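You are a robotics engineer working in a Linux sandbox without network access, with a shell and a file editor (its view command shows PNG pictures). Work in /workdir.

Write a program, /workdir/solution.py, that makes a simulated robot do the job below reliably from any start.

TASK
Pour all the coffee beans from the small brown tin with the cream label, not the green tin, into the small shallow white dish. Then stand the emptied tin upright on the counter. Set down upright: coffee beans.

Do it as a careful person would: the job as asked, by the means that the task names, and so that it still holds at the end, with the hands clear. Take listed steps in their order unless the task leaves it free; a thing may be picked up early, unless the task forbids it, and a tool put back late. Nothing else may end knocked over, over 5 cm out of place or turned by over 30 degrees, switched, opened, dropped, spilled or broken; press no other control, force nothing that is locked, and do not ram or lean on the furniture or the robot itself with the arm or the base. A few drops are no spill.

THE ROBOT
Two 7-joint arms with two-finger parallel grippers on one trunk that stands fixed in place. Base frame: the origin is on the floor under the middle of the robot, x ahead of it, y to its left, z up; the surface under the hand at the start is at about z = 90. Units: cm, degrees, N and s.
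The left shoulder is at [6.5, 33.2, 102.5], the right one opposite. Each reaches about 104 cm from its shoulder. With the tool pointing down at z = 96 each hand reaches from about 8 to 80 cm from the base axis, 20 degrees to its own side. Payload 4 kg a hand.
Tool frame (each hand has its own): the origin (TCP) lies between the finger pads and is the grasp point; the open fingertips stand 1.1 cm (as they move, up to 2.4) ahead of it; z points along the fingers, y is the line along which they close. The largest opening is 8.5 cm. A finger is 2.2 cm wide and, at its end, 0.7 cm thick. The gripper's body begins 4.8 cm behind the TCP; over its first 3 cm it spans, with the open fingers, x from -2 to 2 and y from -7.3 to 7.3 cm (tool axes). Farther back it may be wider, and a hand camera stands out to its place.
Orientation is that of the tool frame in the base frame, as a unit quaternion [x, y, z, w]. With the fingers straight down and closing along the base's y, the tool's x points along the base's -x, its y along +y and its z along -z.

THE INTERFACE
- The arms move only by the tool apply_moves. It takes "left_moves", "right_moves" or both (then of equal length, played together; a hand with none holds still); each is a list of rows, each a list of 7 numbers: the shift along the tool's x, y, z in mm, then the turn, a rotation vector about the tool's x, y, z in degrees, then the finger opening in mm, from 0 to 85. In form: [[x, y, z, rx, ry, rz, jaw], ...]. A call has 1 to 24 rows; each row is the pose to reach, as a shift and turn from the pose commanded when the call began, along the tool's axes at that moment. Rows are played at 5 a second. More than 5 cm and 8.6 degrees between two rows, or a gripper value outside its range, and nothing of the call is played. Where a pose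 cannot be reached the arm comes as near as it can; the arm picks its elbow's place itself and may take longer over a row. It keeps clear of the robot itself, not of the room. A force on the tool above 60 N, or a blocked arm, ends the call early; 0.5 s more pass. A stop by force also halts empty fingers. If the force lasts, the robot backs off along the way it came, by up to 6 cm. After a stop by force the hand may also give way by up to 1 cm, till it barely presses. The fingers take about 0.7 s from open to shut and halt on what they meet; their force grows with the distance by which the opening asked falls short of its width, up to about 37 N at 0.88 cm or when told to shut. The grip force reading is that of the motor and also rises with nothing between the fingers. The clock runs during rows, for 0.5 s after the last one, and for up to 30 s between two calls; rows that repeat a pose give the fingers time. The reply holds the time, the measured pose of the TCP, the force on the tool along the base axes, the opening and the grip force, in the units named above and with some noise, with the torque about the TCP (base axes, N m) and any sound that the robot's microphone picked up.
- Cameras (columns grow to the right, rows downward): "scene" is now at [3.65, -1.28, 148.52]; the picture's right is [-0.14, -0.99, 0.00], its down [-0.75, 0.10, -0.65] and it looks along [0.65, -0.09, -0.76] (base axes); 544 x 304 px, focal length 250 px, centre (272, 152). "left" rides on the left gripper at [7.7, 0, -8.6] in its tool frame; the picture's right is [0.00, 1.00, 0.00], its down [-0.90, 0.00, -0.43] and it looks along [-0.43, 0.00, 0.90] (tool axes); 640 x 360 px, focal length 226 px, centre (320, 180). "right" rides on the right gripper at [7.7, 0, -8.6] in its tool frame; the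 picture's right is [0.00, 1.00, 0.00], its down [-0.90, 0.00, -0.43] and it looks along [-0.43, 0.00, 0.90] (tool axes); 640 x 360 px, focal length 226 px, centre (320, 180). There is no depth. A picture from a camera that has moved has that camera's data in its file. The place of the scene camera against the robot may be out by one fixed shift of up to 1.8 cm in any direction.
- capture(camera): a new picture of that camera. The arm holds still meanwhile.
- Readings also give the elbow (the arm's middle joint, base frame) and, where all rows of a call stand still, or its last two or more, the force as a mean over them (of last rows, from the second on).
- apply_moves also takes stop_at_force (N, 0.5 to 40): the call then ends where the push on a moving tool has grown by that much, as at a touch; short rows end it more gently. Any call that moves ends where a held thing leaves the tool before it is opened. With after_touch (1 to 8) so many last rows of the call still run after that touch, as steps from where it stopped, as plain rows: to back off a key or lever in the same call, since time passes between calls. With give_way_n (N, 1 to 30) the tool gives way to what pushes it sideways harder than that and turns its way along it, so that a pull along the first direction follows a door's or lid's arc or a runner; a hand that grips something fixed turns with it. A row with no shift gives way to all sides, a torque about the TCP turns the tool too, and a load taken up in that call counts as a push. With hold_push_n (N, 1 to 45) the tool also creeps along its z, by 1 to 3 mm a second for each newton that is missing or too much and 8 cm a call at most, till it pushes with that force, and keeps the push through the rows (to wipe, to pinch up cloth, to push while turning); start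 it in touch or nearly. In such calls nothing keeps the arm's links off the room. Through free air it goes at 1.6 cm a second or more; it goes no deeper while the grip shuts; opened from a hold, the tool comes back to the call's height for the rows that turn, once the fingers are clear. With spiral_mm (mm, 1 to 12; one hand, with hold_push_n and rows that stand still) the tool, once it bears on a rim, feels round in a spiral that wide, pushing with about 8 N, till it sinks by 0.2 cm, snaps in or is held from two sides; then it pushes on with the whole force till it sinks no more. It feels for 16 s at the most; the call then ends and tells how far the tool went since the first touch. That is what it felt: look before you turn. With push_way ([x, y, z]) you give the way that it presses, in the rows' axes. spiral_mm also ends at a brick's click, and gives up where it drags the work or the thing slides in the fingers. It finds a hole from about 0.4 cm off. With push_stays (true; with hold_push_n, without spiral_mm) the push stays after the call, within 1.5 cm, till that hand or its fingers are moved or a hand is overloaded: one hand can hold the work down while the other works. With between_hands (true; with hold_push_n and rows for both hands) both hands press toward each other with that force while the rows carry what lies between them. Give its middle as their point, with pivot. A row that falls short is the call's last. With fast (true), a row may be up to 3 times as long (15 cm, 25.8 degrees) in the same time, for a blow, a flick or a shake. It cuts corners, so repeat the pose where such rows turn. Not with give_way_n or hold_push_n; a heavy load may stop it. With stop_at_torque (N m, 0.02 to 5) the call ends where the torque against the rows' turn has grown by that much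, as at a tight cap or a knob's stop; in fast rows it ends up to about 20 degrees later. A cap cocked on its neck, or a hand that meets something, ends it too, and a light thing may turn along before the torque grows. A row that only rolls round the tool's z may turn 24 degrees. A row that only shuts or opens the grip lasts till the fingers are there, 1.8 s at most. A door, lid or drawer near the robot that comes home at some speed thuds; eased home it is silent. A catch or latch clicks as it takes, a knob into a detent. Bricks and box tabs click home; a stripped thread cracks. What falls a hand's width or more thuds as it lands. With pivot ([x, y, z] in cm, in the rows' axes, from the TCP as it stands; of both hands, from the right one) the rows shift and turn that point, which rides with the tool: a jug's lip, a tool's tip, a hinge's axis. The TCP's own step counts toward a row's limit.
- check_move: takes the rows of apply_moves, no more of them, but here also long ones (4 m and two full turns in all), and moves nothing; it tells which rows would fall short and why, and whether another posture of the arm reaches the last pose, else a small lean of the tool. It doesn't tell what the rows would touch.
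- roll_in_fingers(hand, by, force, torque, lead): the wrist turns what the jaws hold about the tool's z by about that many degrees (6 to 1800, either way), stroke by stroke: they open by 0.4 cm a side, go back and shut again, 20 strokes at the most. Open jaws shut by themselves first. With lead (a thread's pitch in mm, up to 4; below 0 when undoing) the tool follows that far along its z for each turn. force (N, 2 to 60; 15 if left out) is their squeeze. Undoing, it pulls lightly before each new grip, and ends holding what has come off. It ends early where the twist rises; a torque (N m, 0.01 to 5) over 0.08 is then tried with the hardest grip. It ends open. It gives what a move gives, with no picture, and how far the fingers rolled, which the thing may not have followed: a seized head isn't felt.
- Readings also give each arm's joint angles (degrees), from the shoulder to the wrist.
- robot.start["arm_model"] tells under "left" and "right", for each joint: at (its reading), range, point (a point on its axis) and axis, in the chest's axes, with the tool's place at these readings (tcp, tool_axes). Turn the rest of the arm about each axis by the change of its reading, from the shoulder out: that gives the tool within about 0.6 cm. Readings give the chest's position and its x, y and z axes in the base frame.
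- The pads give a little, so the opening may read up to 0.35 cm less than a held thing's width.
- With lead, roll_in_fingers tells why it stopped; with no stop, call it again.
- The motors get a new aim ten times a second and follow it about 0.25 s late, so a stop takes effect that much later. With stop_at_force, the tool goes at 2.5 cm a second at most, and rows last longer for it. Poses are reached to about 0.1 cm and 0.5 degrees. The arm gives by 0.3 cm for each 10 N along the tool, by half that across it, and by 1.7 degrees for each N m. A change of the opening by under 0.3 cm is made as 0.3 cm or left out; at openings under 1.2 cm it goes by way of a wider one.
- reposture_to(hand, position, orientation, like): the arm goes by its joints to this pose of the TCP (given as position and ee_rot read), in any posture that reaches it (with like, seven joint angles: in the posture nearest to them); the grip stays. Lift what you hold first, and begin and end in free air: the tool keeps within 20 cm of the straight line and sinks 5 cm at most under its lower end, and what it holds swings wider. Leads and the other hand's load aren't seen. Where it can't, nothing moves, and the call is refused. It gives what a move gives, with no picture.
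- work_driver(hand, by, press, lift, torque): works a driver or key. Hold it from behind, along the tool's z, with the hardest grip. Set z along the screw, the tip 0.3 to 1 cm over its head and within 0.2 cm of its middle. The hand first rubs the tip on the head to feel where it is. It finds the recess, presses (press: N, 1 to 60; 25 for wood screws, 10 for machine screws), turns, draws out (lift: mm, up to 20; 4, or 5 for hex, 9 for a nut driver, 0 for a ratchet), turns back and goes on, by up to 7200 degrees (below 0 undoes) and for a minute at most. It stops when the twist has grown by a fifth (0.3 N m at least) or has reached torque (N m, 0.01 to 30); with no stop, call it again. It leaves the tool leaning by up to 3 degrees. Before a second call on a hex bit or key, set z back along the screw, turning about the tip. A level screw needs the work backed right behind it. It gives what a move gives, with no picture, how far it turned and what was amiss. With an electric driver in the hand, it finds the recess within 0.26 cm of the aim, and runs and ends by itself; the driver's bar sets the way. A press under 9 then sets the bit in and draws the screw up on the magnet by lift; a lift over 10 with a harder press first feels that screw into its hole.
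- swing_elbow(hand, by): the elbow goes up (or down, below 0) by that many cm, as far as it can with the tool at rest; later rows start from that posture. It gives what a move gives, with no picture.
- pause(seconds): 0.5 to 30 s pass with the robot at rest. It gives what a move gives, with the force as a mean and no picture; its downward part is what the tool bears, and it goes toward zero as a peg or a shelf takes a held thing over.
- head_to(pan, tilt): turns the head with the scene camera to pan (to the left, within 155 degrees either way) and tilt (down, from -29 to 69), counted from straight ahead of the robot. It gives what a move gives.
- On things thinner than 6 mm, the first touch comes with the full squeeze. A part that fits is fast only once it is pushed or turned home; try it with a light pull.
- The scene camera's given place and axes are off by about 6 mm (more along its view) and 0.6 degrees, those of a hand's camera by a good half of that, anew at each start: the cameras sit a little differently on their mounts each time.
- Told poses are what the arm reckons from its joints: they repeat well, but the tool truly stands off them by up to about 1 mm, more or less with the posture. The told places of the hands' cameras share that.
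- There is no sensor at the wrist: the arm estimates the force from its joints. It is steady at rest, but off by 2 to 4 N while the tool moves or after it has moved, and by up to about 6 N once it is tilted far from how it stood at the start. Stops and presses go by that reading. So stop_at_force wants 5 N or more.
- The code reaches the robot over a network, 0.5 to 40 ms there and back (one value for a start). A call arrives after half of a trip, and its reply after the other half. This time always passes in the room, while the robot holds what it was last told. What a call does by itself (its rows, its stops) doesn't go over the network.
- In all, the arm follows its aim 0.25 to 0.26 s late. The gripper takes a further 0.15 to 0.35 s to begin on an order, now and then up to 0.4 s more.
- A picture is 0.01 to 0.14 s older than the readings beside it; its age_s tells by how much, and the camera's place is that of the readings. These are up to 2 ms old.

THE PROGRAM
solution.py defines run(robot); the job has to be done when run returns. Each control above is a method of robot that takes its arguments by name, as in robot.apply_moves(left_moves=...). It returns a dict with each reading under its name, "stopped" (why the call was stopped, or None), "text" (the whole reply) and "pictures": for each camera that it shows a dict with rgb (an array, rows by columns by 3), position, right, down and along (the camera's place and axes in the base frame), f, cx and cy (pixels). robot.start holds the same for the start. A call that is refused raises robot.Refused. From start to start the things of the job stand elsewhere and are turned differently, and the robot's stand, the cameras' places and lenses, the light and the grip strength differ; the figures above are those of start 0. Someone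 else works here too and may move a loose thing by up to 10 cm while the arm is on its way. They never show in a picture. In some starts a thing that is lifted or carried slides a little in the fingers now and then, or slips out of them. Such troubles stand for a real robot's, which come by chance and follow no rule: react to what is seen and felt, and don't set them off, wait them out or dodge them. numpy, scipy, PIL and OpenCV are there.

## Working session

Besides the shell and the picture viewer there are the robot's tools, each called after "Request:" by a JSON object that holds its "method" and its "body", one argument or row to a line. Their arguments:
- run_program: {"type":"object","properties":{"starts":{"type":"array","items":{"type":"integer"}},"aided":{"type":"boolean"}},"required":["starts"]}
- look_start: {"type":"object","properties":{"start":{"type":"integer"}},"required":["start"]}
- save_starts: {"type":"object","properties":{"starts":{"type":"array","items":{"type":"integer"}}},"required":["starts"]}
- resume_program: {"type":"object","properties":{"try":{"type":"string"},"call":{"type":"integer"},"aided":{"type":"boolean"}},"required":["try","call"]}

Start 0 reads:
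time_s: 0.0
left_position: [30.18, 22.39, 123.96]
left_ee_rot: [0.001, 1.0, -0.001, 0.001]
left_contact_force: [0.0, 0.0, 0.0]
left_moment: [0.0, 0.0, 0.0]
left_width: 8.53
left_grip_force: 0.0
left_joint angles: [64.4, -6.8, 34.2, 75.9, 4.0, 109.5, 151.0]
left_elbow: [4.6, 37.4, 144.32]
right_position: [45.75, -4.97, 117.25]
right_ee_rot: [0.001, 1.0, 0.0, 0.0]
right_contact_force: [0.0, 0.0, 0.0]
right_moment: [0.0, 0.0, 0.0]
right_width: 8.53
right_grip_force: 0.1
right_joint angles: [31.9, 25.9, -6.5, 49.8, 2.9, 104.5, 143.0]
right_elbow: [21.81, -23.8, 140.4]
chest position: [-0.01, -0.01, 102.49]
chest axes: [[1.0, -0.0004, 0.0], [0.0004, 1.0, 0.0], [0.0, 0.0, 1.0]]
head pan, tilt: [-7.9, 49.1]
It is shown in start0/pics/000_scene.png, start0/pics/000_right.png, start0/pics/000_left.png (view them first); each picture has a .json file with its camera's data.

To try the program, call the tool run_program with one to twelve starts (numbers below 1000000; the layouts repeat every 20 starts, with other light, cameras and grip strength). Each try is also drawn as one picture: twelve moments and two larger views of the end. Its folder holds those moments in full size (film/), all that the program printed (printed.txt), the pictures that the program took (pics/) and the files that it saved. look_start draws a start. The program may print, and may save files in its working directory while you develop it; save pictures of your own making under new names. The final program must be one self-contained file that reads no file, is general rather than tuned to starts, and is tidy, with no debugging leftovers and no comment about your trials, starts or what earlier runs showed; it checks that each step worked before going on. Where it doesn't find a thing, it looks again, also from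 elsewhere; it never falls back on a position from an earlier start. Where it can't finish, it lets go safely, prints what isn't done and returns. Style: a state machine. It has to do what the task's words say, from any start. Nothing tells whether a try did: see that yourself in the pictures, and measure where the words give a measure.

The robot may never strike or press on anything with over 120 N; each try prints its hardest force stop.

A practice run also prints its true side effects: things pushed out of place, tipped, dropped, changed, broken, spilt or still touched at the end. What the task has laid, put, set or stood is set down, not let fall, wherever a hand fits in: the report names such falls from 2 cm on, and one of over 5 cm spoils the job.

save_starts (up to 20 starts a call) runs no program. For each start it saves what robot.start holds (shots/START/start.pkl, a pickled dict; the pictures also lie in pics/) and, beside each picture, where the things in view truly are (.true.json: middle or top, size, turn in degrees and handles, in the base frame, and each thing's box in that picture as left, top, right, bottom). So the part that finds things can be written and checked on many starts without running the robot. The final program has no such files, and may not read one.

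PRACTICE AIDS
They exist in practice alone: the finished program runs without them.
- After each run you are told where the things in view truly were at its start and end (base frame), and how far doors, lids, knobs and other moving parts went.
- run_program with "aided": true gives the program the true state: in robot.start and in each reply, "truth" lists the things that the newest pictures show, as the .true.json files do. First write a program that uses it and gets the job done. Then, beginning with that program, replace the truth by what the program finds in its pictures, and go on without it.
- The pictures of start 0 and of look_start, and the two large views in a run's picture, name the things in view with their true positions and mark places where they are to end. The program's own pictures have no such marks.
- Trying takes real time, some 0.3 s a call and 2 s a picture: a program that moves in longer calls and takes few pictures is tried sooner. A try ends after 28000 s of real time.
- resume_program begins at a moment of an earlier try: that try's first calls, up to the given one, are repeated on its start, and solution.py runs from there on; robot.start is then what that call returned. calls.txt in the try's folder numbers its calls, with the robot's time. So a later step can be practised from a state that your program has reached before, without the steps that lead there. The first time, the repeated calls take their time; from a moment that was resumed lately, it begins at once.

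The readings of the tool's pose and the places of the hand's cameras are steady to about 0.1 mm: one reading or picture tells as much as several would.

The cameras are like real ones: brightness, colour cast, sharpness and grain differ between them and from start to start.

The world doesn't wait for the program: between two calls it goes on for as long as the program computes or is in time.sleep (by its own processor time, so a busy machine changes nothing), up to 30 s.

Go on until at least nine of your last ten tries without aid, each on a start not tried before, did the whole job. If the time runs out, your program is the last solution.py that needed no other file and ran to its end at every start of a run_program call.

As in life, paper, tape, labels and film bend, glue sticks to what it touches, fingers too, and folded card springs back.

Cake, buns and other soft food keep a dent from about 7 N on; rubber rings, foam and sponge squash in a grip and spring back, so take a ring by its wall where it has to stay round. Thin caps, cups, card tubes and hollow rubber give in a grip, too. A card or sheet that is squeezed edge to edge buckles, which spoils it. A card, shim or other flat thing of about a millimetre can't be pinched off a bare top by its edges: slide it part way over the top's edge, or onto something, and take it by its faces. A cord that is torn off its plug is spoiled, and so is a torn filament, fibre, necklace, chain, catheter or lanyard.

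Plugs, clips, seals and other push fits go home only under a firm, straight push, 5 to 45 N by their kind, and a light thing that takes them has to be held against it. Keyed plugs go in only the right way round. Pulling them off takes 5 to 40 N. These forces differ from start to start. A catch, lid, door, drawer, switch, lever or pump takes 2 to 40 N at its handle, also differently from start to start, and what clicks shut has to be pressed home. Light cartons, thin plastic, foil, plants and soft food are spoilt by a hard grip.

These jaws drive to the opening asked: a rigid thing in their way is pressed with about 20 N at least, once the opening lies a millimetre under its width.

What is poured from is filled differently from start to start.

```bash
cd /workdir; ls -laR . | head -50; cat start0/pics/*.json; python3 -V; nproc; free -g
```

```text
.:
total 16
drwxr-xr-x  4 agent agent 4096 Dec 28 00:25 .
drwxr-xr-x 22 root  root  4096 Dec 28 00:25 ..
drwxr-xr-x  2 agent agent 4096 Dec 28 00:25 pics
drwxr-xr-x  3 agent agent 4096 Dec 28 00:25 start0

./pics:
total 8
drwxr-xr-x 2 agent agent 4096 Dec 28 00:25 .
drwxr-xr-x 4 agent agent 4096 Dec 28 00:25 ..

./start0:
total 12
drwxr-xr-x 3 agent agent 4096 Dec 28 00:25 .
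drwxr-xr-x 4 agent agent 4096 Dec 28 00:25 ..
drwxr-xr-x 2 agent agent 4096 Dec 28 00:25 pics

./start0/pics:
total 964
drwxr-xr-x 2 agent agent   4096 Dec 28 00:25 .
drwxr-xr-x 3 agent agent   4096 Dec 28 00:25 ..
-rw-r--r-- 1 agent agent    194 Jan  1  1970 000_left.json
-rw-r--r-- 1 agent agent 331364 Jan  1  1970 000_left.png
-rw-r--r-- 1 agent agent    195 Jan  1  1970 000_right.json
-rw-r--r-- 1 agent agent 345438 Jan  1  1970 000_right.png
-rw-r--r-- 1 agent agent    194 Jan  1  1970 000_scene.json
-rw-r--r-- 1 agent agent 282688 Jan  1  1970 000_scene.png
{"position": [22.57, 22.33, 132.57], "right": [0.0023, 1.0, -0.0026], "down": [0.9017, -0.001, 0.4323], "along": [0.4323, -0.0034, -0.9017], "f": 225.5, "cx": 320.0, "cy": 180.0, "age_s": 0.103}{"position": [38.09, -4.92, 125.96], "right": [0.0026, 1.0, -0.0013], "down": [0.9022, -0.0018, 0.4312], "along": [0.4312, -0.0024, -0.9022], "f": 225.5, "cx": 320.0, "cy": 180.0, "age_s": 0.101}{"position": [3.65, -1.28, 148.52], "right": [-0.1375, -0.9905, 0.0], "down": [-0.7485, 0.1039, -0.6549], "along": [0.6487, -0.09, -0.7557], "f": 249.9, "cx": 272.0, "cy": 152.0, "age_s": 0.097}Python 3.13.15
2
               total        used        free      shared  buff/cache   available
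Mem:               3           0           3           0           0           3
Swap:              0           0           0
```

View /workdir/start0/pics/000_scene.png

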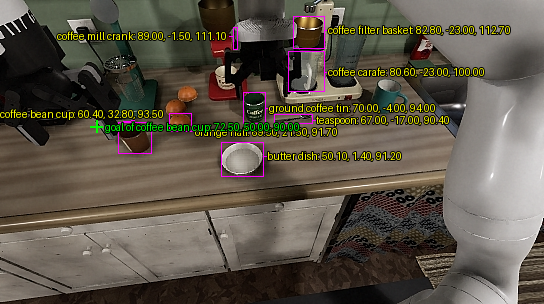

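View /workdir/start0/pics/000_right.png

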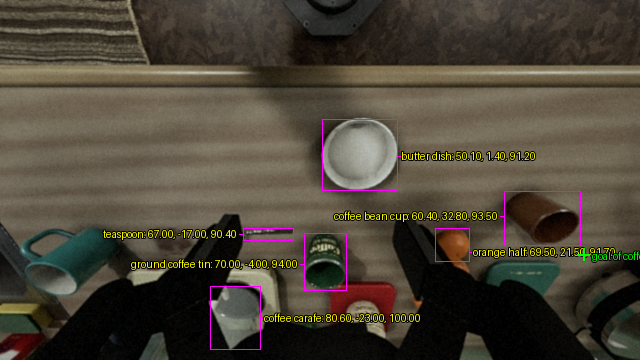

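View /workdir/start0/pics/000_left.png

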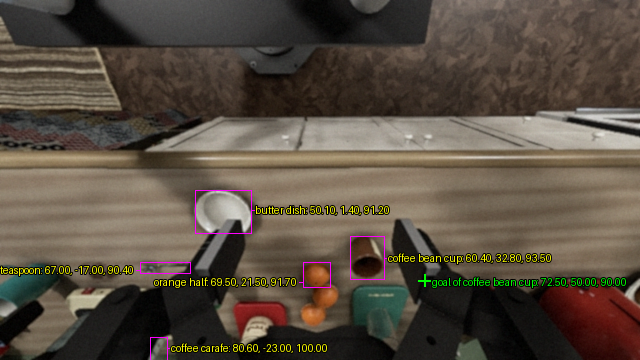

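Request:
{"method": "save_starts", "body": {
  "starts": [0,1,2,3,4,5,6,7,8,9,10,11,12,13,14,15,16,17,18,19]
}}

```text
shots/0: start.pkl, pics/000_scene.true.json, pics/000_right.true.json, pics/000_left.true.json
shots/1: start.pkl, pics/000_scene.true.json, pics/000_right.true.json, pics/000_left.true.json
shots/2: start.pkl, pics/000_scene.true.json, pics/000_right.true.json, pics/000_left.true.json
shots/3: start.pkl, pics/000_scene.true.json, pics/000_right.true.json, pics/000_left.true.json
shots/4: start.pkl, pics/000_scene.true.json, pics/000_right.true.json, pics/000_left.true.json
shots/5: start.pkl, pics/000_scene.true.json, pics/000_right.true.json, pics/000_left.true.json
shots/6: start.pkl, pics/000_scene.true.json, pics/000_right.true.json, pics/000_left.true.json
shots/7: start.pkl, pics/000_scene.true.json, pics/000_right.true.json, pics/000_left.true.json
shots/8: start.pkl, pics/000_scene.true.json, pics/000_right.true.json, pics/000_left.true.json
shots/9: start.pkl, pics/000_scene.true.json, pics/000_right.true.json, pics/000_left.true.json
shots/10: start.pkl, pics/000_scene.true.json, pics/000_right.true.json, pics/000_left.true.json
shots/11: start.pkl, pics/000_scene.true.json, pics/000_right.true.json, pics/000_left.true.json
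shots/12: start.pkl, pics/000_scene.true.json, pics/000_right.true.json, pics/000_left.true.json
shots/13: start.pkl, pics/000_scene.true.json, pics/000_right.true.json, pics/000_left.true.json
shots/14: start.pkl, pics/000_scene.true.json, pics/000_right.true.json, pics/000_left.true.json
shots/15: start.pkl, pics/000_scene.true.json, pics/000_right.true.json, pics/000_left.true.json
shots/16: start.pkl, pics/000_scene.true.json, pics/000_right.true.json, pics/000_left.true.json
shots/17: start.pkl, pics/000_scene.true.json, pics/000_right.true.json, pics/000_left.true.json
shots/18: start.pkl, pics/000_scene.true.json, pics/000_right.true.json, pics/000_left.true.json
shots/19: start.pkl, pics/000_scene.true.json, pics/000_right.true.json, pics/000_left.true.json
```

```bash
cd /workdir; ls -R shots/0; cat shots/0/pics/000_scene.true.json; echo; python3 -c "
import pickle
d=pickle.load(open('shots/0/start.pkl','rb'))
for k,v in d.items():
    if k=='pictures':
        for c,p in v.items(): print(c,{a:(b if a!='rgb' else b.shape) for a,b in p.items()})
    else: print(k,repr(v))
"
```

```text
shots/0:
pics
start.pkl

shots/0/pics:
000_left.json
000_left.png
000_left.true.json
000_right.json
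000_right.png
000_right.true.json
000_scene.json
000_scene.png
000_scene.true.json
{"time_s": 0.0, "things": [{"name": "coffee bean cup", "centre": [60.4, 32.8, 93.5], "size": [7.0, 6.8, 7.0], "yaw": 156.0, "tilt": 0, "foot_top_z": [90.0, 97.0], "box": [118, 122, 151, 153]}, {"name": "butter dish", "centre": [50.1, 1.4, 91.2], "size": [12.0, 11.7, 2.3], "yaw": 177.0, "tilt": 0, "foot_top_z": [90.0, 92.3], "box": [221, 142, 263, 176]}, {"name": "main counter", "top": [72.5, 50.0, 90.0], "size": [70.0, 176.0], "yaw": 180.0}, {"name": "ground coffee tin", "centre": [70.0, -4.0, 94.0], "size": [7.2, 7.0, 8.0], "yaw": -90.0, "tilt": 0, "foot_top_z": [90.0, 98.0], "box": [243, 92, 265, 123]}, {"name": "teaspoon", "centre": [67.0, -17.0, 90.4], "size": [2.8, 13.5, 0.8], "yaw": -176.0, "tilt": 0, "foot_top_z": [89.9, 90.9], "box": [274, 114, 312, 123]}, {"name": "coffee filter basket", "centre": [82.8, -23.0, 112.7], "size": [9.6, 9.4, 6.5], "yaw": -90.0, "tilt": 0, "foot_top_z": [109.4, 115.9], "box": [293, 16, 324, 48]}, {"name": "coffee mill crank", "centre": [89.0, -1.5, 111.1], "handles": [[89.0, -2.8, 112.8]], "moves": "turns", "axis": [0.0, 1.0, 0.0], "pivot": [89.0, 1.4, 107.0], "now": 0.0, "shut_open": [0.0, 360.0], "box": [233, 27, 237, 49]}, {"name": "orange half", "centre": [69.5, 21.5, 91.7], "size": [7.2, 7.2, 3.5], "yaw": 180.0, "tilt": 0, "foot_top_z": [90.0, 93.5], "box": [169, 113, 191, 131]}, {"name": "coffee carafe", "centre": [80.6, -23.0, 100.0], "size": [15.5, 10.9, 12.5], "yaw": 180.0, "tilt": 0, "foot_top_z": [93.7, 106.2], "handles": [[73.6, -23.0, 100.8]], "box": [288, 51, 324, 91]}]}
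stopped None
text 'time_s: 0.0\nleft_position: [30.18, 22.39, 123.96]\nleft_ee_rot: [0.001, 1.0, -0.001, 0.001]\nleft_contact_force: [0.0, 0.0, 0.0]\nleft_moment: [0.0, 0.0, 0.0]\nleft_width: 8.53\nleft_grip_force: 0.0\nleft_joint angles: [64.4, -6.8, 34.2, 75.9, 4.0, 109.5, 151.0]\nleft_elbow: [4.6, 37.4, 144.32]\nright_position: [45.75, -4.97, 117.25]\nright_ee_rot: [0.001, 1.0, 0.0, 0.0]\nright_contact_force: [0.0, 0.0, 0.0]\nright_moment: [0.0, 0.0, 0.0]\nright_width: 8.53\nright_grip_force: 0.1\nright_joint angles: [31.9, 25.9, -6.5, 49.8, 2.9, 104.5, 143.0]\nright_elbow: [21.81, -23.8, 140.4]\nchest position: [-0.01, -0.01, 102.49]\nchest axes: [[1.0, -0.0004, 0.0], [0.0004, 1.0, 0.0], [0.0, 0.0, 1.0]]\nhead pan, tilt: [-7.9, 49.1]'
time_s 0.0
left_position [30.18, 22.39, 123.96]
left_ee_rot [0.001, 1.0, -0.001, 0.001]
left_contact_force [0.0, 0.0, 0.0]
left_moment [0.0, 0.0, 0.0]
left_width 8.53
left_grip_force 0.0
left_joint angles [64.4, -6.8, 34.2, 75.9, 4.0, 109.5, 151.0]
left_elbow [4.6, 37.4, 144.32]
right_position [45.75, -4.97, 117.25]
right_ee_rot [0.001, 1.0, 0.0, 0.0]
right_contact_force [0.0, 0.0, 0.0]
right_moment [0.0, 0.0, 0.0]
right_width 8.53
right_grip_force 0.1
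right_joint angles [31.9, 25.9, -6.5, 49.8, 2.9, 104.5, 143.0]
right_elbow [21.81, -23.8, 140.4]
chest position [-0.01, -0.01, 102.49]
chest axes [[1.0, -0.0004, 0.0], [0.0004, 1.0, 0.0], [0.0, 0.0, 1.0]]
head pan, tilt [-7.9, 49.1]
scene {'position': array([  3.65,  -1.28, 148.52]), 'right': array([-0.1375, -0.9905,  0.    ]), 'down': array([-0.7485,  0.1039, -0.6549]), 'along': array([ 0.6487, -0.09  , -0.7557]), 'f': 249.9, 'cx': 272.0, 'cy': 152.0, 'age_s': 0.097, 'rgb': (304, 544, 3)}
right {'position': array([ 38.09,  -4.92, 125.96]), 'right': array([ 0.0026,  1.    , -0.0013]), 'down': array([ 0.9022, -0.0018,  0.4312]), 'along': array([ 0.4312, -0.0024, -0.9022]), 'f': 225.5, 'cx': 320.0, 'cy': 180.0, 'age_s': 0.101, 'rgb': (360, 640, 3)}
left {'position': array([ 22.57,  22.33, 132.57]), 'right': array([ 0.0023,  1.    , -0.0026]), 'down': array([ 0.9017, -0.001 ,  0.4323]), 'along': array([ 0.4323, -0.0034, -0.9017]), 'f': 225.5, 'cx': 320.0, 'cy': 180.0, 'age_s': 0.103, 'rgb': (360, 640, 3)}
arm_model {'left': {'at': [64.43, -6.77, 34.21, 75.94, 3.97, 109.52, 151.0], 'range': [[-175.0, 175.0], [-126.0, 126.0], [-175.0, 175.0], [2.0, 145.0], [-175.0, 175.0], [-117.0, 117.0], [-175.0, 175.0]], 'point': [[6.0, 33.0, -12.84], [6.49, 33.23, 0.0], [5.99, 35.74, 20.89], [4.6, 37.43, 41.82], [21.44, 27.35, 48.87], [30.15, 22.49, 52.43], [30.16, 22.44, 35.68]], 'axis': [[0.0, 0.0, -1.0], [0.9021, 0.4315, 0.0], [-0.0509, 0.1064, 0.993], [0.505, 0.8605, -0.0663], [0.8234, -0.4574, 0.3359], [0.4859, 0.874, -0.0012], [0.0011, -0.0019, -1.0]], 'slides': [False, False, False, False, False, False, False], 'tcp': [30.18, 22.42, 21.48], 'tool_axes': [[-1.0, 0.0013, -0.0011], [0.0013, 1.0, -0.0019], [0.0011, -0.0019, -1.0]]}, 'right': {'at': [31.88, 25.92, -6.46, 49.8, 2.92, 104.45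, 142.95], 'range': [[-175.0, 175.0], [-126.0, 126.0], [-175.0, 175.0], [2.0, 145.0], [-175.0, 175.0], [-117.0, 117.0], [-175.0, 175.0]], 'point': [[6.0, -33.0, -12.84], [6.28, -33.46, 0.0], [14.43, -29.14, 18.92], [21.85, -23.78, 37.87], [37.59, -11.14, 43.09], [45.78, -4.96, 45.73], [45.76, -4.95, 28.98]], 'axis': [[0.0, 0.0, 1.0], [-0.5281, 0.8492, 0.0], [-0.3712, -0.2308, -0.8994], [-0.6106, 0.7904, 0.0492], [-0.7739, -0.5824, -0.2487], [-0.6013, 0.7991, -0.0002], [0.0005, 0.0007, 1.0]], 'slides': [False, False, False, False, False, False, False], 'tcp': [45.75, -4.96, 14.78], 'tool_axes': [[-1.0, 0.0015, 0.0005], [0.0015, 1.0, -0.0007], [-0.0005, -0.0007, -1.0]]}}
```

```bash
cd /workdir; cat > summ.py <<'E'
import pickle,json,glob
for s in range(20):
    d=pickle.load(open(f'shots/{s}/start.pkl','rb'))
    th={}
    for c in ['scene','left','right']:
        for t in json.load(open(f'shots/{s}/pics/000_{c}.true.json'))['things']:
            th.setdefault(t['name'],t).setdefault('cams',[]).append(c[0])
    print('---',s,'L',d['left_position'],'R',d['right_position'],d['head pan, tilt'],d['chest position'], d['pictures']['scene']['f'],d['pictures']['left']['f'])
    for n,t in th.items():
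        print('    ',n,t.get('centre',t.get('top')),t.get('size'),t.get('yaw'),t.get('foot_top_z'),''.join(t['cams']))
E
python3 summ.py
python3 -c "
from PIL import Image
for k in range(2):
    W=Image.new('RGB',(544*3,304*4))
    for i in range(10):
        W.paste(Image.open(f'shots/{k*10+i}/pics/000_scene.png'),((i%3)*544,(i//3)*304))
    W.save(f'pics/m{k}.png')
"
```

```text
--- 0 L [30.18, 22.39, 123.96] R [45.75, -4.97, 117.25] [-7.9, 49.1] [-0.01, -0.01, 102.49] 249.9 225.5
     coffee bean cup [60.4, 32.8, 93.5] [7.0, 6.8, 7.0] 156.0 [90.0, 97.0] slr
     butter dish [50.1, 1.4, 91.2] [12.0, 11.7, 2.3] 177.0 [90.0, 92.3] slr
     main counter [72.5, 50.0, 90.0] [70.0, 176.0] 180.0 None slr
     ground coffee tin [70.0, -4.0, 94.0] [7.2, 7.0, 8.0] -90.0 [90.0, 98.0] slr
     teaspoon [67.0, -17.0, 90.4] [2.8, 13.5, 0.8] -176.0 [89.9, 90.9] slr
     coffee filter basket [82.8, -23.0, 112.7] [9.6, 9.4, 6.5] -90.0 [109.4, 115.9] slr
     coffee mill crank [89.0, -1.5, 111.1] None None None slr
     orange half [69.5, 21.5, 91.7] [7.2, 7.2, 3.5] 180.0 [90.0, 93.5] slr
     coffee carafe [80.6, -23.0, 100.0] [15.5, 10.9, 12.5] 180.0 [93.7, 106.2] slr
--- 1 L [33.79, 16.65, 122.56] R [34.88, -14.16, 117.33] [-1.7, 43.0] [0.0, 0.01, 102.48] 195.1 225.5
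     coffee bean cup [50.8, 18.5, 93.5] [7.0, 6.8, 7.0] 144.0 [90.0, 97.0] slr
     butter dish [47.3, -5.5, 91.2] [12.0, 11.7, 2.3] 68.0 [90.0, 92.3] slr
     main counter [67.5, 50.0, 90.0] [70.0, 176.0] 180.0 None slr
     teaspoon [62.0, -17.0, 90.4] [2.8, 13.5, 0.8] -176.0 [89.9, 90.9] slr
     ground coffee tin [65.0, -4.0, 94.0] [7.2, 7.0, 8.0] -90.0 [90.0, 98.0] slr
     orange half [64.5, 21.5, 91.7] [7.2, 7.2, 3.5] 180.0 [90.0, 93.5] slr
     coffee filter basket [77.8, -23.0, 112.7] [9.6, 9.4, 6.5] -90.0 [109.4, 115.9] slr
--- 2 L [35.44, 12.6, 117.35] R [35.83, -11.32, 117.3] [-11.8, 44.5] [0.01, 0.0, 102.48] 251.8 225.5
     coffee bean cup [65.6, 2.5, 93.5] [7.0, 6.8, 7.0] -143.0 [90.0, 97.0] slr
     butter dish [46.7, 1.8, 91.2] [12.0, 11.7, 2.3] -13.0 [90.0, 92.3] slr
     main counter [72.5, 45.0, 90.0] [70.0, 176.0] 180.0 None slr
     ground coffee tin [70.0, -9.0, 94.0] [7.2, 7.0, 8.0] -90.0 [90.0, 98.0] slr
     orange half [69.5, 16.5, 91.7] [7.2, 7.2, 3.5] 180.0 [90.0, 93.5] slr
     teaspoon [67.0, -22.0, 90.4] [2.8, 13.5, 0.8] -176.0 [89.9, 90.9] slr
--- 3 L [39.98, 22.7, 117.31] R [34.37, -15.28, 117.3] [-19.1, 50.4] [0.01, 0.01, 102.48] 238.6 225.5
     coffee bean cup [58.7, 19.3, 93.5] [7.0, 6.8, 7.0] -102.0 [90.0, 97.0] slr
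     butter dish [48.7, -7.2, 91.2] [12.0, 11.7, 2.3] -50.0 [90.0, 92.3] slr
     main counter [72.5, 45.0, 90.0] [70.0, 176.0] -180.0 None slr
     orange half [69.5, 16.5, 91.7] [7.2, 7.2, 3.5] -180.0 [90.0, 93.5] slr
     teaspoon [67.0, -22.0, 90.4] [2.8, 13.5, 0.8] -176.0 [89.9, 90.9] slr
     ground coffee tin [70.0, -9.0, 94.0] [7.2, 7.0, 8.0] -90.0 [90.0, 98.0] slr
--- 4 L [36.39, 9.54, 117.23] R [33.5, -17.07, 122.53] [5.8, 48.3] [0.0, 0.01, 102.48] 199.4 225.5
     coffee bean cup [53.0, 24.6, 93.5] [7.0, 6.8, 7.0] 109.0 [90.0, 97.0] slr
     butter dish [47.9, -18.0, 91.2] [12.0, 11.7, 2.3] -99.0 [90.0, 92.3] slr
     main counter [72.5, 50.0, 90.0] [70.0, 176.0] 180.0 None slr
     ground coffee tin [70.0, -4.0, 94.0] [7.2, 7.0, 8.0] -90.0 [90.0, 98.0] slr
     orange half [69.5, 21.5, 91.7] [7.2, 7.2, 3.5] 180.0 [90.0, 93.5] slr
--- 5 L [36.85, 7.52, 117.31] R [31.17, -21.13, 120.22] [-7.7, 43.0] [0.01, 0.01, 102.48] 193.7 225.5
     coffee bean cup [55.1, 14.1, 93.5] [7.0, 6.8, 7.0] 63.0 [90.0, 97.0] slr
     butter dish [46.8, -24.0, 91.2] [12.0, 11.7, 2.3] 3.0 [90.0, 92.3] slr
     main counter [72.5, 45.0, 90.0] [70.0, 176.0] 180.0 None slr
     orange half [69.5, 16.5, 91.7] [7.2, 7.2, 3.5] 180.0 [90.0, 93.5] slr
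     ground coffee tin [70.0, -9.0, 94.0] [7.2, 7.0, 8.0] -90.0 [90.0, 98.0] slr
--- 6 L [36.59, 8.63, 117.33] R [29.17, -23.78, 122.72] [-3.4, 54.1] [0.01, -0.0, 102.48] 214.5 225.5
     coffee bean cup [40.6, 8.8, 93.5] [7.0, 6.8, 7.0] 11.0 [90.0, 97.0] slr
     butter dish [49.8, -22.6, 91.2] [12.0, 11.7, 2.3] -72.0 [90.0, 92.3] slr
     main counter [67.5, 45.0, 90.0] [70.0, 176.0] 180.0 None slr
     orange half [64.5, 16.5, 91.7] [7.2, 7.2, 3.5] 180.0 [90.0, 93.5] slr
     ground coffee tin [65.0, -9.0, 94.0] [7.2, 7.0, 8.0] -90.0 [90.0, 98.0] slr
--- 7 L [29.0, 59.4, 119.47] R [34.78, -14.12, 117.26] [6.3, 55.9] [0.01, -0.0, 102.48] 213.9 225.5
     coffee bean cup [58.8, 27.5, 93.5] [7.0, 6.8, 7.0] 136.0 [90.0, 97.0] slr
     butter dish [51.3, -5.4, 91.2] [12.0, 11.7, 2.3] 130.0 [90.0, 92.3] slr
     main counter [72.5, 50.0, 90.0] [70.0, 176.0] 180.0 None slr
     teaspoon [67.0, -17.0, 90.4] [2.8, 13.5, 0.8] -176.0 [89.9, 90.9] slr
     ground coffee tin [70.0, -4.0, 94.0] [7.2, 7.0, 8.0] -90.0 [90.0, 98.0] slr
--- 8 L [46.59, 57.71, 117.25] R [38.92, -24.54, 117.34] [-14.1, 55.7] [-0.0, 0.01, 102.48] 226.1 225.5
     coffee bean cup [71.8, 1.0, 93.5] [7.0, 6.8, 7.0] -18.0 [90.0, 97.0] slr
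     butter dish [47.2, -18.0, 91.2] [12.0, 11.7, 2.3] -84.0 [90.0, 92.3] slr
     main counter [72.5, 45.0, 90.0] [70.0, 176.0] -180.0 None slr
     waffle iron switch [72.0, 61.5, 92.8] None None None slr
     teaspoon [67.0, -22.0, 90.4] [2.8, 13.5, 0.8] -176.0 [89.9, 90.9] slr
     waffle iron lid [83.7, 59.0, 98.9] None None None slr
     ground coffee tin [70.0, -9.0, 94.0] [7.2, 7.0, 8.0] -90.0 [90.0, 98.0] slr
     coffee filter basket [82.8, -28.0, 112.7] [9.6, 9.4, 6.5] -90.0 [109.4, 115.9] slr
     waffle iron [83.9, 59.0, 94.3] [20.4, 23.3, 8.5] -90.0 [90.0, 98.5] slr
--- 9 L [35.85, 11.46, 117.3] R [34.71, -14.5, 117.31] [-27.9, 42.3] [-0.02, -0.0, 102.46] 184.9 225.5
     coffee bean cup [65.2, -3.6, 93.5] [7.0, 6.8, 7.0] -45.0 [90.0, 97.0] slr
     butter dish [44.9, 1.0, 91.2] [12.0, 11.7, 2.3] 59.0 [90.0, 92.3] slr
     main counter [72.5, 40.0, 90.0] [70.0, 176.0] 180.0 None slr
     orange half [69.5, 11.5, 91.7] [7.2, 7.2, 3.5] 180.0 [90.0, 93.5] slr
     ground coffee tin [70.0, -14.0, 94.0] [7.2, 7.0, 8.0] -90.0 [90.0, 98.0] slr
     teaspoon [67.0, -27.0, 90.4] [2.8, 13.5, 0.8] -176.0 [89.9, 90.9] slr
--- 10 L [38.84, 24.51, 117.36] R [35.09, -13.33, 117.33] [-12.1, 46.3] [0.01, 0.0, 102.46] 232.2 225.5
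     coffee bean cup [73.7, 1.4, 93.5] [7.0, 6.8, 7.0] -42.0 [90.0, 97.0] slr
     butter dish [58.5, 5.8, 91.2] [12.0, 11.7, 2.3] 133.0 [90.0, 92.3] slr
     main counter [77.5, 45.0, 90.0] [70.0, 176.0] 180.0 None slr
     orange half [74.5, 16.5, 91.7] [7.2, 7.2, 3.5] 180.0 [90.0, 93.5] slr
--- 11 L [28.99, 23.99, 123.18] R [46.03, 0.89, 117.28] [7.1, 42.2] [-0.01, -0.01, 102.48] 214.9 225.5
     coffee bean cup [67.6, 9.8, 93.5] [7.0, 6.8, 7.0] 106.0 [90.0, 97.0] slr
     butter dish [51.1, 23.3, 91.2] [12.0, 11.7, 2.3] 46.0 [90.0, 92.3] slr
     main counter [72.5, 50.0, 90.0] [70.0, 176.0] 180.0 None slr
     ground coffee tin [70.0, -4.0, 94.0] [7.2, 7.0, 8.0] -90.0 [90.0, 98.0] slr
     teaspoon [67.0, -17.0, 90.4] [2.8, 13.5, 0.8] -176.0 [89.9, 90.9] slr
     orange half [69.5, 21.5, 91.7] [7.2, 7.2, 3.5] 180.0 [90.0, 93.5] slr
     coffee filter basket [82.8, -23.0, 112.7] [9.6, 9.4, 6.5] -90.0 [109.4, 115.9] slr
--- 12 L [32.02, 19.69, 121.72] R [35.54, -12.37, 117.3] [0.0, 40.0] [0.01, 0.01, 102.48] 227.4 225.5
     coffee bean cup [58.4, 23.1, 93.5] [7.0, 6.8, 7.0] -70.0 [90.0, 97.0] slr
     butter dish [52.5, -1.4, 91.2] [12.0, 11.7, 2.3] 115.0 [90.0, 92.3] slr
     main counter [72.5, 50.0, 90.0] [70.0, 176.0] 180.0 None slr
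     teaspoon [67.0, -17.0, 90.4] [2.8, 13.5, 0.8] -176.0 [89.9, 90.9] slr
     ground coffee tin [70.0, -4.0, 94.0] [7.2, 7.0, 8.0] -90.0 [90.0, 98.0] slr
--- 13 L [32.12, 32.93, 124.04] R [37.31, -4.64, 123.36] [-14.4, 54.2] [-0.02, -0.0, 102.48] 236.0 225.5
     coffee bean cup [63.1, 11.9, 93.5] [7.0, 6.8, 7.0] -102.0 [90.0, 97.0] slr
     butter dish [41.8, 18.8, 91.2] [12.0, 11.7, 2.3] 118.0 [90.0, 92.3] slr
     main counter [67.5, 50.0, 90.0] [70.0, 176.0] 180.0 None slr
     ground coffee tin [65.0, -4.0, 94.0] [7.2, 7.0, 8.0] -90.0 [90.0, 98.0] slr
     teaspoon [62.0, -17.0, 90.4] [2.8, 13.5, 0.8] -176.0 [89.9, 90.9] slr
--- 14 L [45.88, 2.82, 117.35] R [34.06, -30.97, 120.65] [-22.5, 45.3] [0.01, -0.0, 102.47] 251.5 225.5
     coffee bean cup [70.0, 0.7, 93.5] [7.0, 6.8, 7.0] -84.0 [90.0, 97.0] slr
     butter dish [45.1, -24.6, 91.2] [12.0, 11.7, 2.3] 102.0 [90.0, 92.3] slr
     main counter [72.5, 45.0, 90.0] [70.0, 176.0] 180.0 None slr
     ground coffee tin [70.0, -9.0, 94.0] [7.2, 7.0, 8.0] -90.0 [90.0, 98.0] slr
     orange half [69.5, 16.5, 91.7] [7.2, 7.2, 3.5] 180.0 [90.0, 93.5] ssllrr
     teaspoon [67.0, -22.0, 90.4] [2.8, 13.5, 0.8] -176.0 [89.9, 90.9] slr
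     coffee mill crank [89.0, -6.5, 111.1] None None None slr
--- 15 L [23.25, 62.97, 117.3] R [37.25, -4.88, 120.44] [2.5, 44.6] [-0.01, 0.02, 102.48] 187.9 225.5
     coffee bean cup [64.9, 33.4, 93.5] [7.0, 6.8, 7.0] 116.0 [90.0, 97.0] slr
     butter dish [53.4, 8.2, 91.2] [12.0, 11.7, 2.3] -171.0 [90.0, 92.3] slr
     main counter [72.5, 50.0, 90.0] [70.0, 176.0] -180.0 None slr
     ground coffee tin [70.0, -4.0, 94.0] [7.2, 7.0, 8.0] -90.0 [90.0, 98.0] slr
     teaspoon [67.0, -17.0, 90.4] [2.8, 13.5, 0.8] -176.0 [89.9, 90.9] slr
--- 16 L [36.17, 10.2, 117.27] R [33.7, -16.61, 117.35] [-10.3, 52.1] [-0.01, 0.0, 102.48] 185.8 225.5
     coffee bean cup [53.3, 14.3, 93.5] [7.0, 6.8, 7.0] -136.0 [90.0, 97.0] slr
     butter dish [48.1, -17.8, 91.2] [12.0, 11.7, 2.3] -29.0 [90.0, 92.3] slr
     main counter [72.5, 45.0, 90.0] [70.0, 176.0] -180.0 None slr
     orange half [69.5, 16.5, 91.7] [7.2, 7.2, 3.5] -180.0 [90.0, 93.5] slr
     teaspoon [67.0, -22.0, 90.4] [2.8, 13.5, 0.8] -176.0 [89.9, 90.9] slr
     ground coffee tin [70.0, -9.0, 94.0] [7.2, 7.0, 8.0] -90.0 [90.0, 98.0] slr
--- 17 L [30.27, 22.35, 123.66] R [36.93, -7.27, 117.28] [-10.5, 46.4] [0.01, -0.0, 102.5] 200.7 225.5
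     coffee bean cup [69.3, 0.9, 93.5] [7.0, 6.8, 7.0] 24.0 [90.0, 97.0] slr
     butter dish [44.4, 15.1, 91.2] [12.0, 11.7, 2.3] 117.0 [90.0, 92.3] slr
     main counter [67.5, 45.0, 90.0] [70.0, 176.0] 180.0 None slr
     ground coffee tin [65.0, -9.0, 94.0] [7.2, 7.0, 8.0] -90.0 [90.0, 98.0] slr
     teaspoon [62.0, -22.0, 90.4] [2.8, 13.5, 0.8] -176.0 [89.9, 90.9] slr
     orange half [64.5, 16.5, 91.7] [7.2, 7.2, 3.5] 180.0 [90.0, 93.5] slr
--- 18 L [35.91, 28.77, 117.29] R [36.38, -9.61, 120.98] [0.2, 52.7] [0.0, 0.0, 102.47] 216.6 225.5
     coffee bean cup [71.6, 23.2, 93.5] [7.0, 6.8, 7.0] -122.0 [90.0, 97.0] slr
     butter dish [52.2, 4.3, 91.2] [12.0, 11.7, 2.3] 44.0 [90.0, 92.3] slr
     main counter [77.5, 40.0, 90.0] [70.0, 176.0] 180.0 None slr
--- 19 L [35.78, 11.68, 117.31] R [40.49, -21.76, 117.34] [-3.0, 55.6] [-0.0, 0.01, 102.49] 201.1 225.5
     coffee bean cup [73.0, 2.6, 93.5] [7.0, 6.8, 7.0] -113.0 [90.0, 97.0] slr
     butter dish [54.6, -5.0, 91.2] [12.0, 11.7, 2.3] 81.0 [90.0, 92.3] slr
     main counter [72.5, 45.0, 90.0] [70.0, 176.0] -180.0 None slr
     teaspoon [67.0, -22.0, 90.4] [2.8, 13.5, 0.8] -176.0 [89.9, 90.9] slr
     ground coffee tin [70.0, -9.0, 94.0] [7.2, 7.0, 8.0] -90.0 [90.0, 98.0] slr
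     orange half [69.5, 16.5, 91.7] [7.2, 7.2, 3.5] -180.0 [90.0, 93.5] slr
     coffee filter basket [82.8, -28.0, 112.7] [9.6, 9.4, 6.5] -90.0 [109.4, 115.9] slr
```

View /workdir/pics/m0.png

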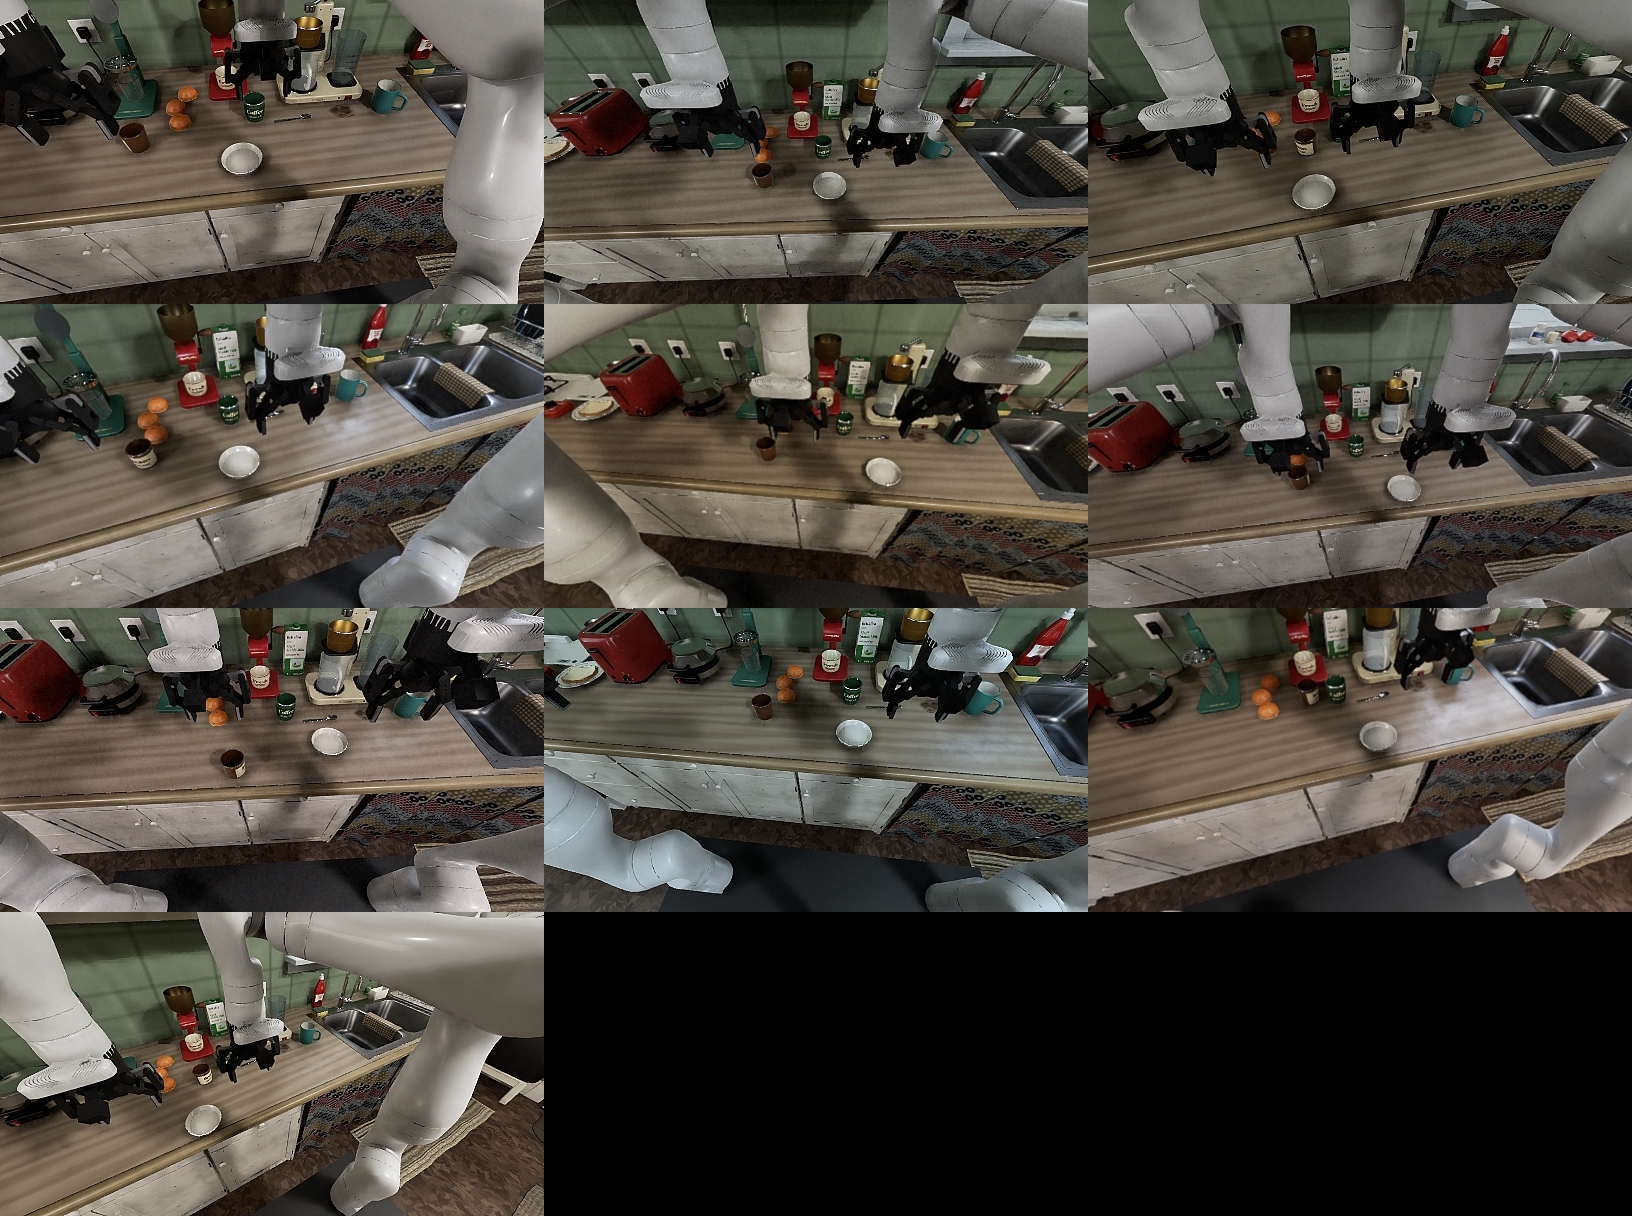

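View /workdir/pics/m1.png

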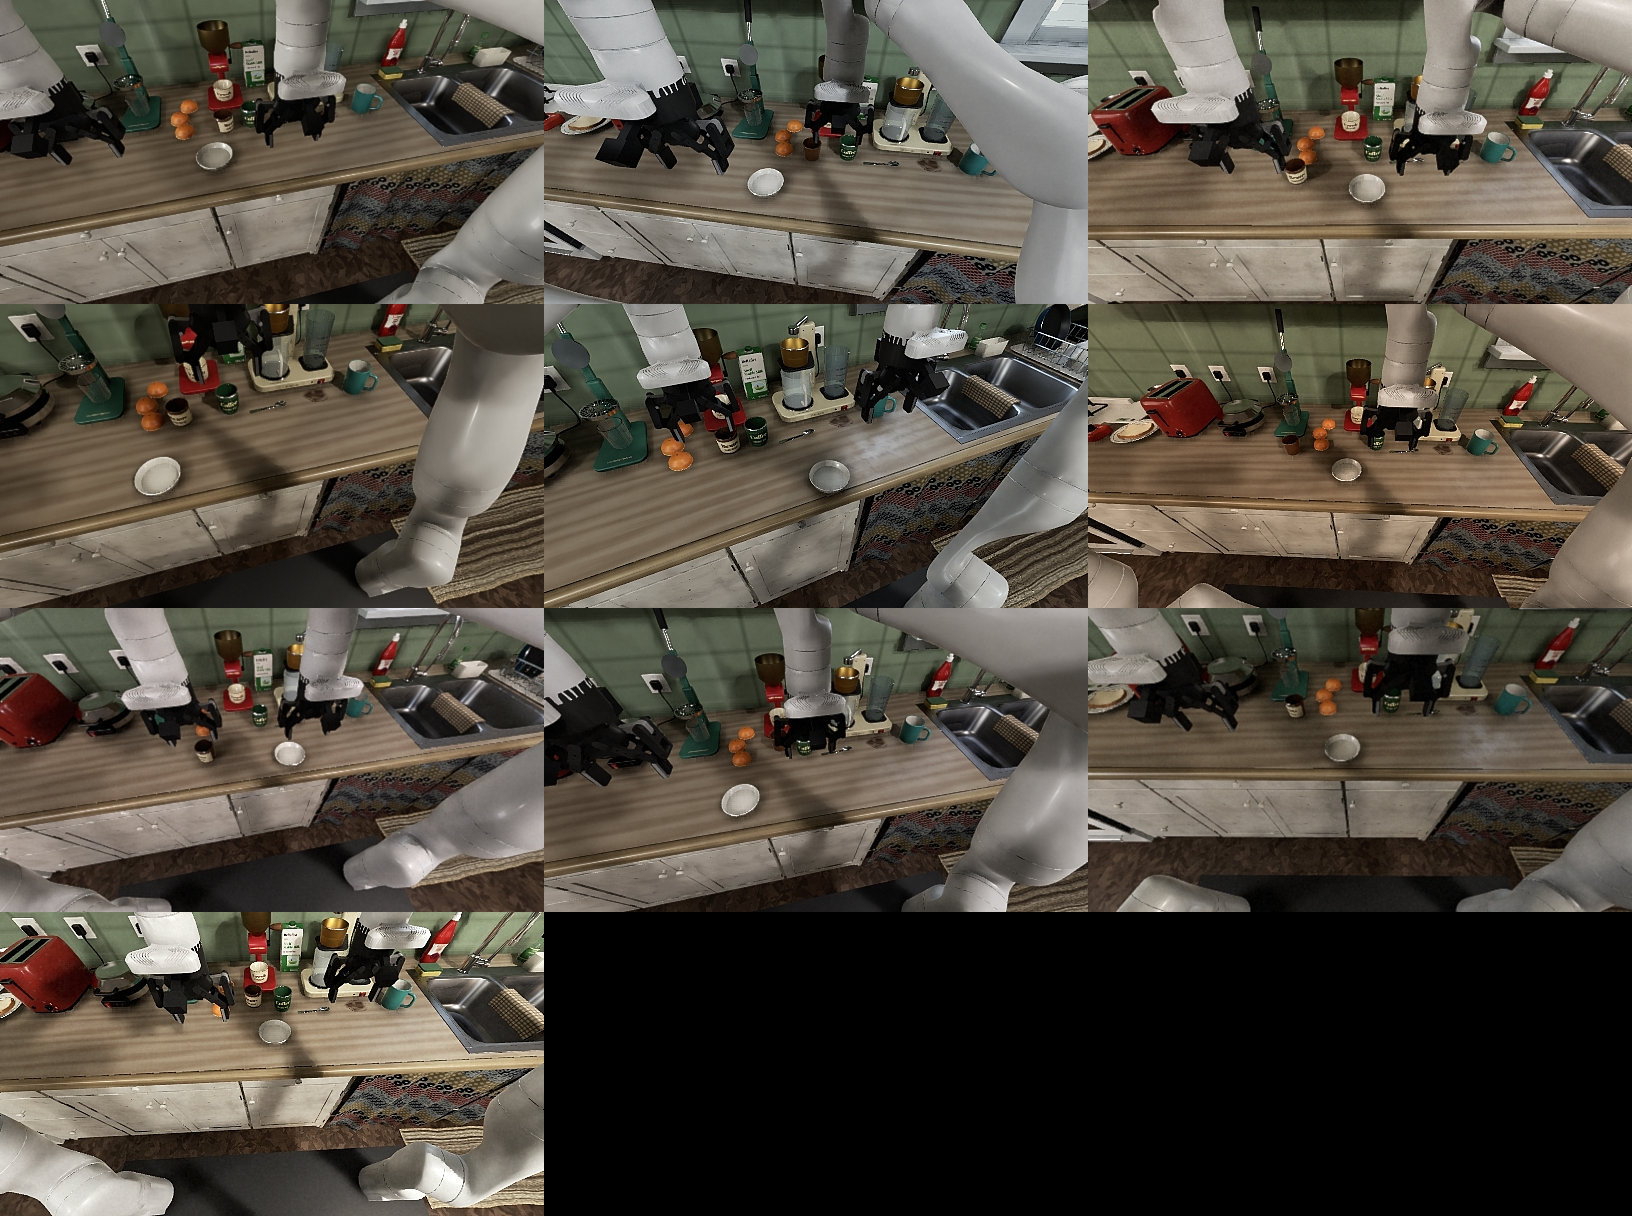

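```bash
cd /workdir; mkdir -p dev; cat > dev/base.py <<'E'
import numpy as np, cv2, time
from scipy.spatial.transform import Rotation as Rot
from PIL import Image

def frame(heading, dip, cam_up=True):
    h,d=np.radians(heading),np.radians(dip)
    z=np.array([np.cos(h)*np.cos(d),np.sin(h)*np.cos(d),-np.sin(d)])
    x=np.array([np.cos(h)*np.sin(d),np.sin(h)*np.sin(d),np.cos(d)])
    if not cam_up: x=-x
    return np.column_stack([x,np.cross(z,x),z])

class Arm:
    def __init__(s,robot,side):
        s.robot,s.side=robot,side; s.jaw=85.
        s.sync(robot.start)
    def sync(s,r):
        s.r=r
        s.p=np.array(r[s.side+'_position'],float); s.R=Rot.from_quat(r[s.side+'_ee_rot']).as_matrix()
    def rows(s,poses,p0=None,R0=None):
        p0=s.p if p0 is None else p0; R0=s.R if R0 is None else R0
        return [[*(R0.T@(p-p0)*10).tolist(),*Rot.from_matrix(R0.T@R).as_rotvec(degrees=True).tolist(),s.jaw] for p,R in poses]
    def line(s,p,R,step=3.,turn=7.):
        p=np.array(p,float)
        rv=Rot.from_matrix(s.R.T@R).as_rotvec()
        n=int(max(1,np.ceil(np.linalg.norm(p-s.p)/step),np.ceil(np.degrees(np.linalg.norm(rv))/turn)))
        return [(s.p+(p-s.p)*k/n,s.R@Rot.from_rotvec(rv*k/n).as_matrix()) for k in range(1,n+1)]
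    def play(s,poses,**kw):
        for i in range(0,len(poses),24):
            ch=poses[i:i+24]
            r=s.robot.apply_moves(**{s.side+'_moves':s.rows(ch)},**kw)
            s.r=r
            if r['stopped']:
                print('STOP',r['stopped']); s.sync(r); return r
            s.p,s.R=ch[-1]
        return r
    def go(s,p,R,step=3.,turn=7.,**kw): return s.play(s.line(p,R,step,turn),**kw)
def truth(r,name):
    for t in r['truth'] if isinstance(r['truth'],list) else r['truth']['things']:
        if t['name']==name: return t
E
cat dev/base.py > solution.py; cat >> solution.py <<'E'
def run(robot):
    print(robot.start['truth'])
    print([a for a in dir(robot) if not a.startswith('_')])
    tin=np.array(truth(robot.start,'coffee bean cup')['centre']); dish=np.array(truth(robot.start,'butter dish')['centre'])
    L=Arm(robot,'left'); R=Arm(robot,'right')
    r=R.go([40,-30,117],R.R); print(r['text']); print(r.keys(), r['pictures'].keys())
    r=L.go(tin+[4,0,14],L.R); print(r['text'])
    r=robot.capture(camera='left'); print(r['text'],r['pictures'].keys())
    r=L.go(tin+[7,0,7],L.R)
    r=robot.capture(camera='left')
    r=L.go(tin+[0,0,20],L.R)
    r=L.go(dish+[2,0,14],L.R)
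    r=robot.capture(camera='left')
    r=L.go([50,15,112],L.R)
    print(robot.check_move(left_moves=L.rows([(np.array([50,15,112.]),frame(-45,30))]))['text'])
    r=robot.reposture_to(hand='left',position=[50,15,112],orientation=Rot.from_matrix(frame(-45,30)).as_quat().tolist()); print(r['text']); L.sync(r)
    r=robot.head_to(pan=25,tilt=40); print(r['text'], r['pictures'].keys())
    r=robot.capture(camera='scene')
    r=robot.capture(camera='left')
    r=robot.capture(camera='right')
E
```

```text
(no output)
```

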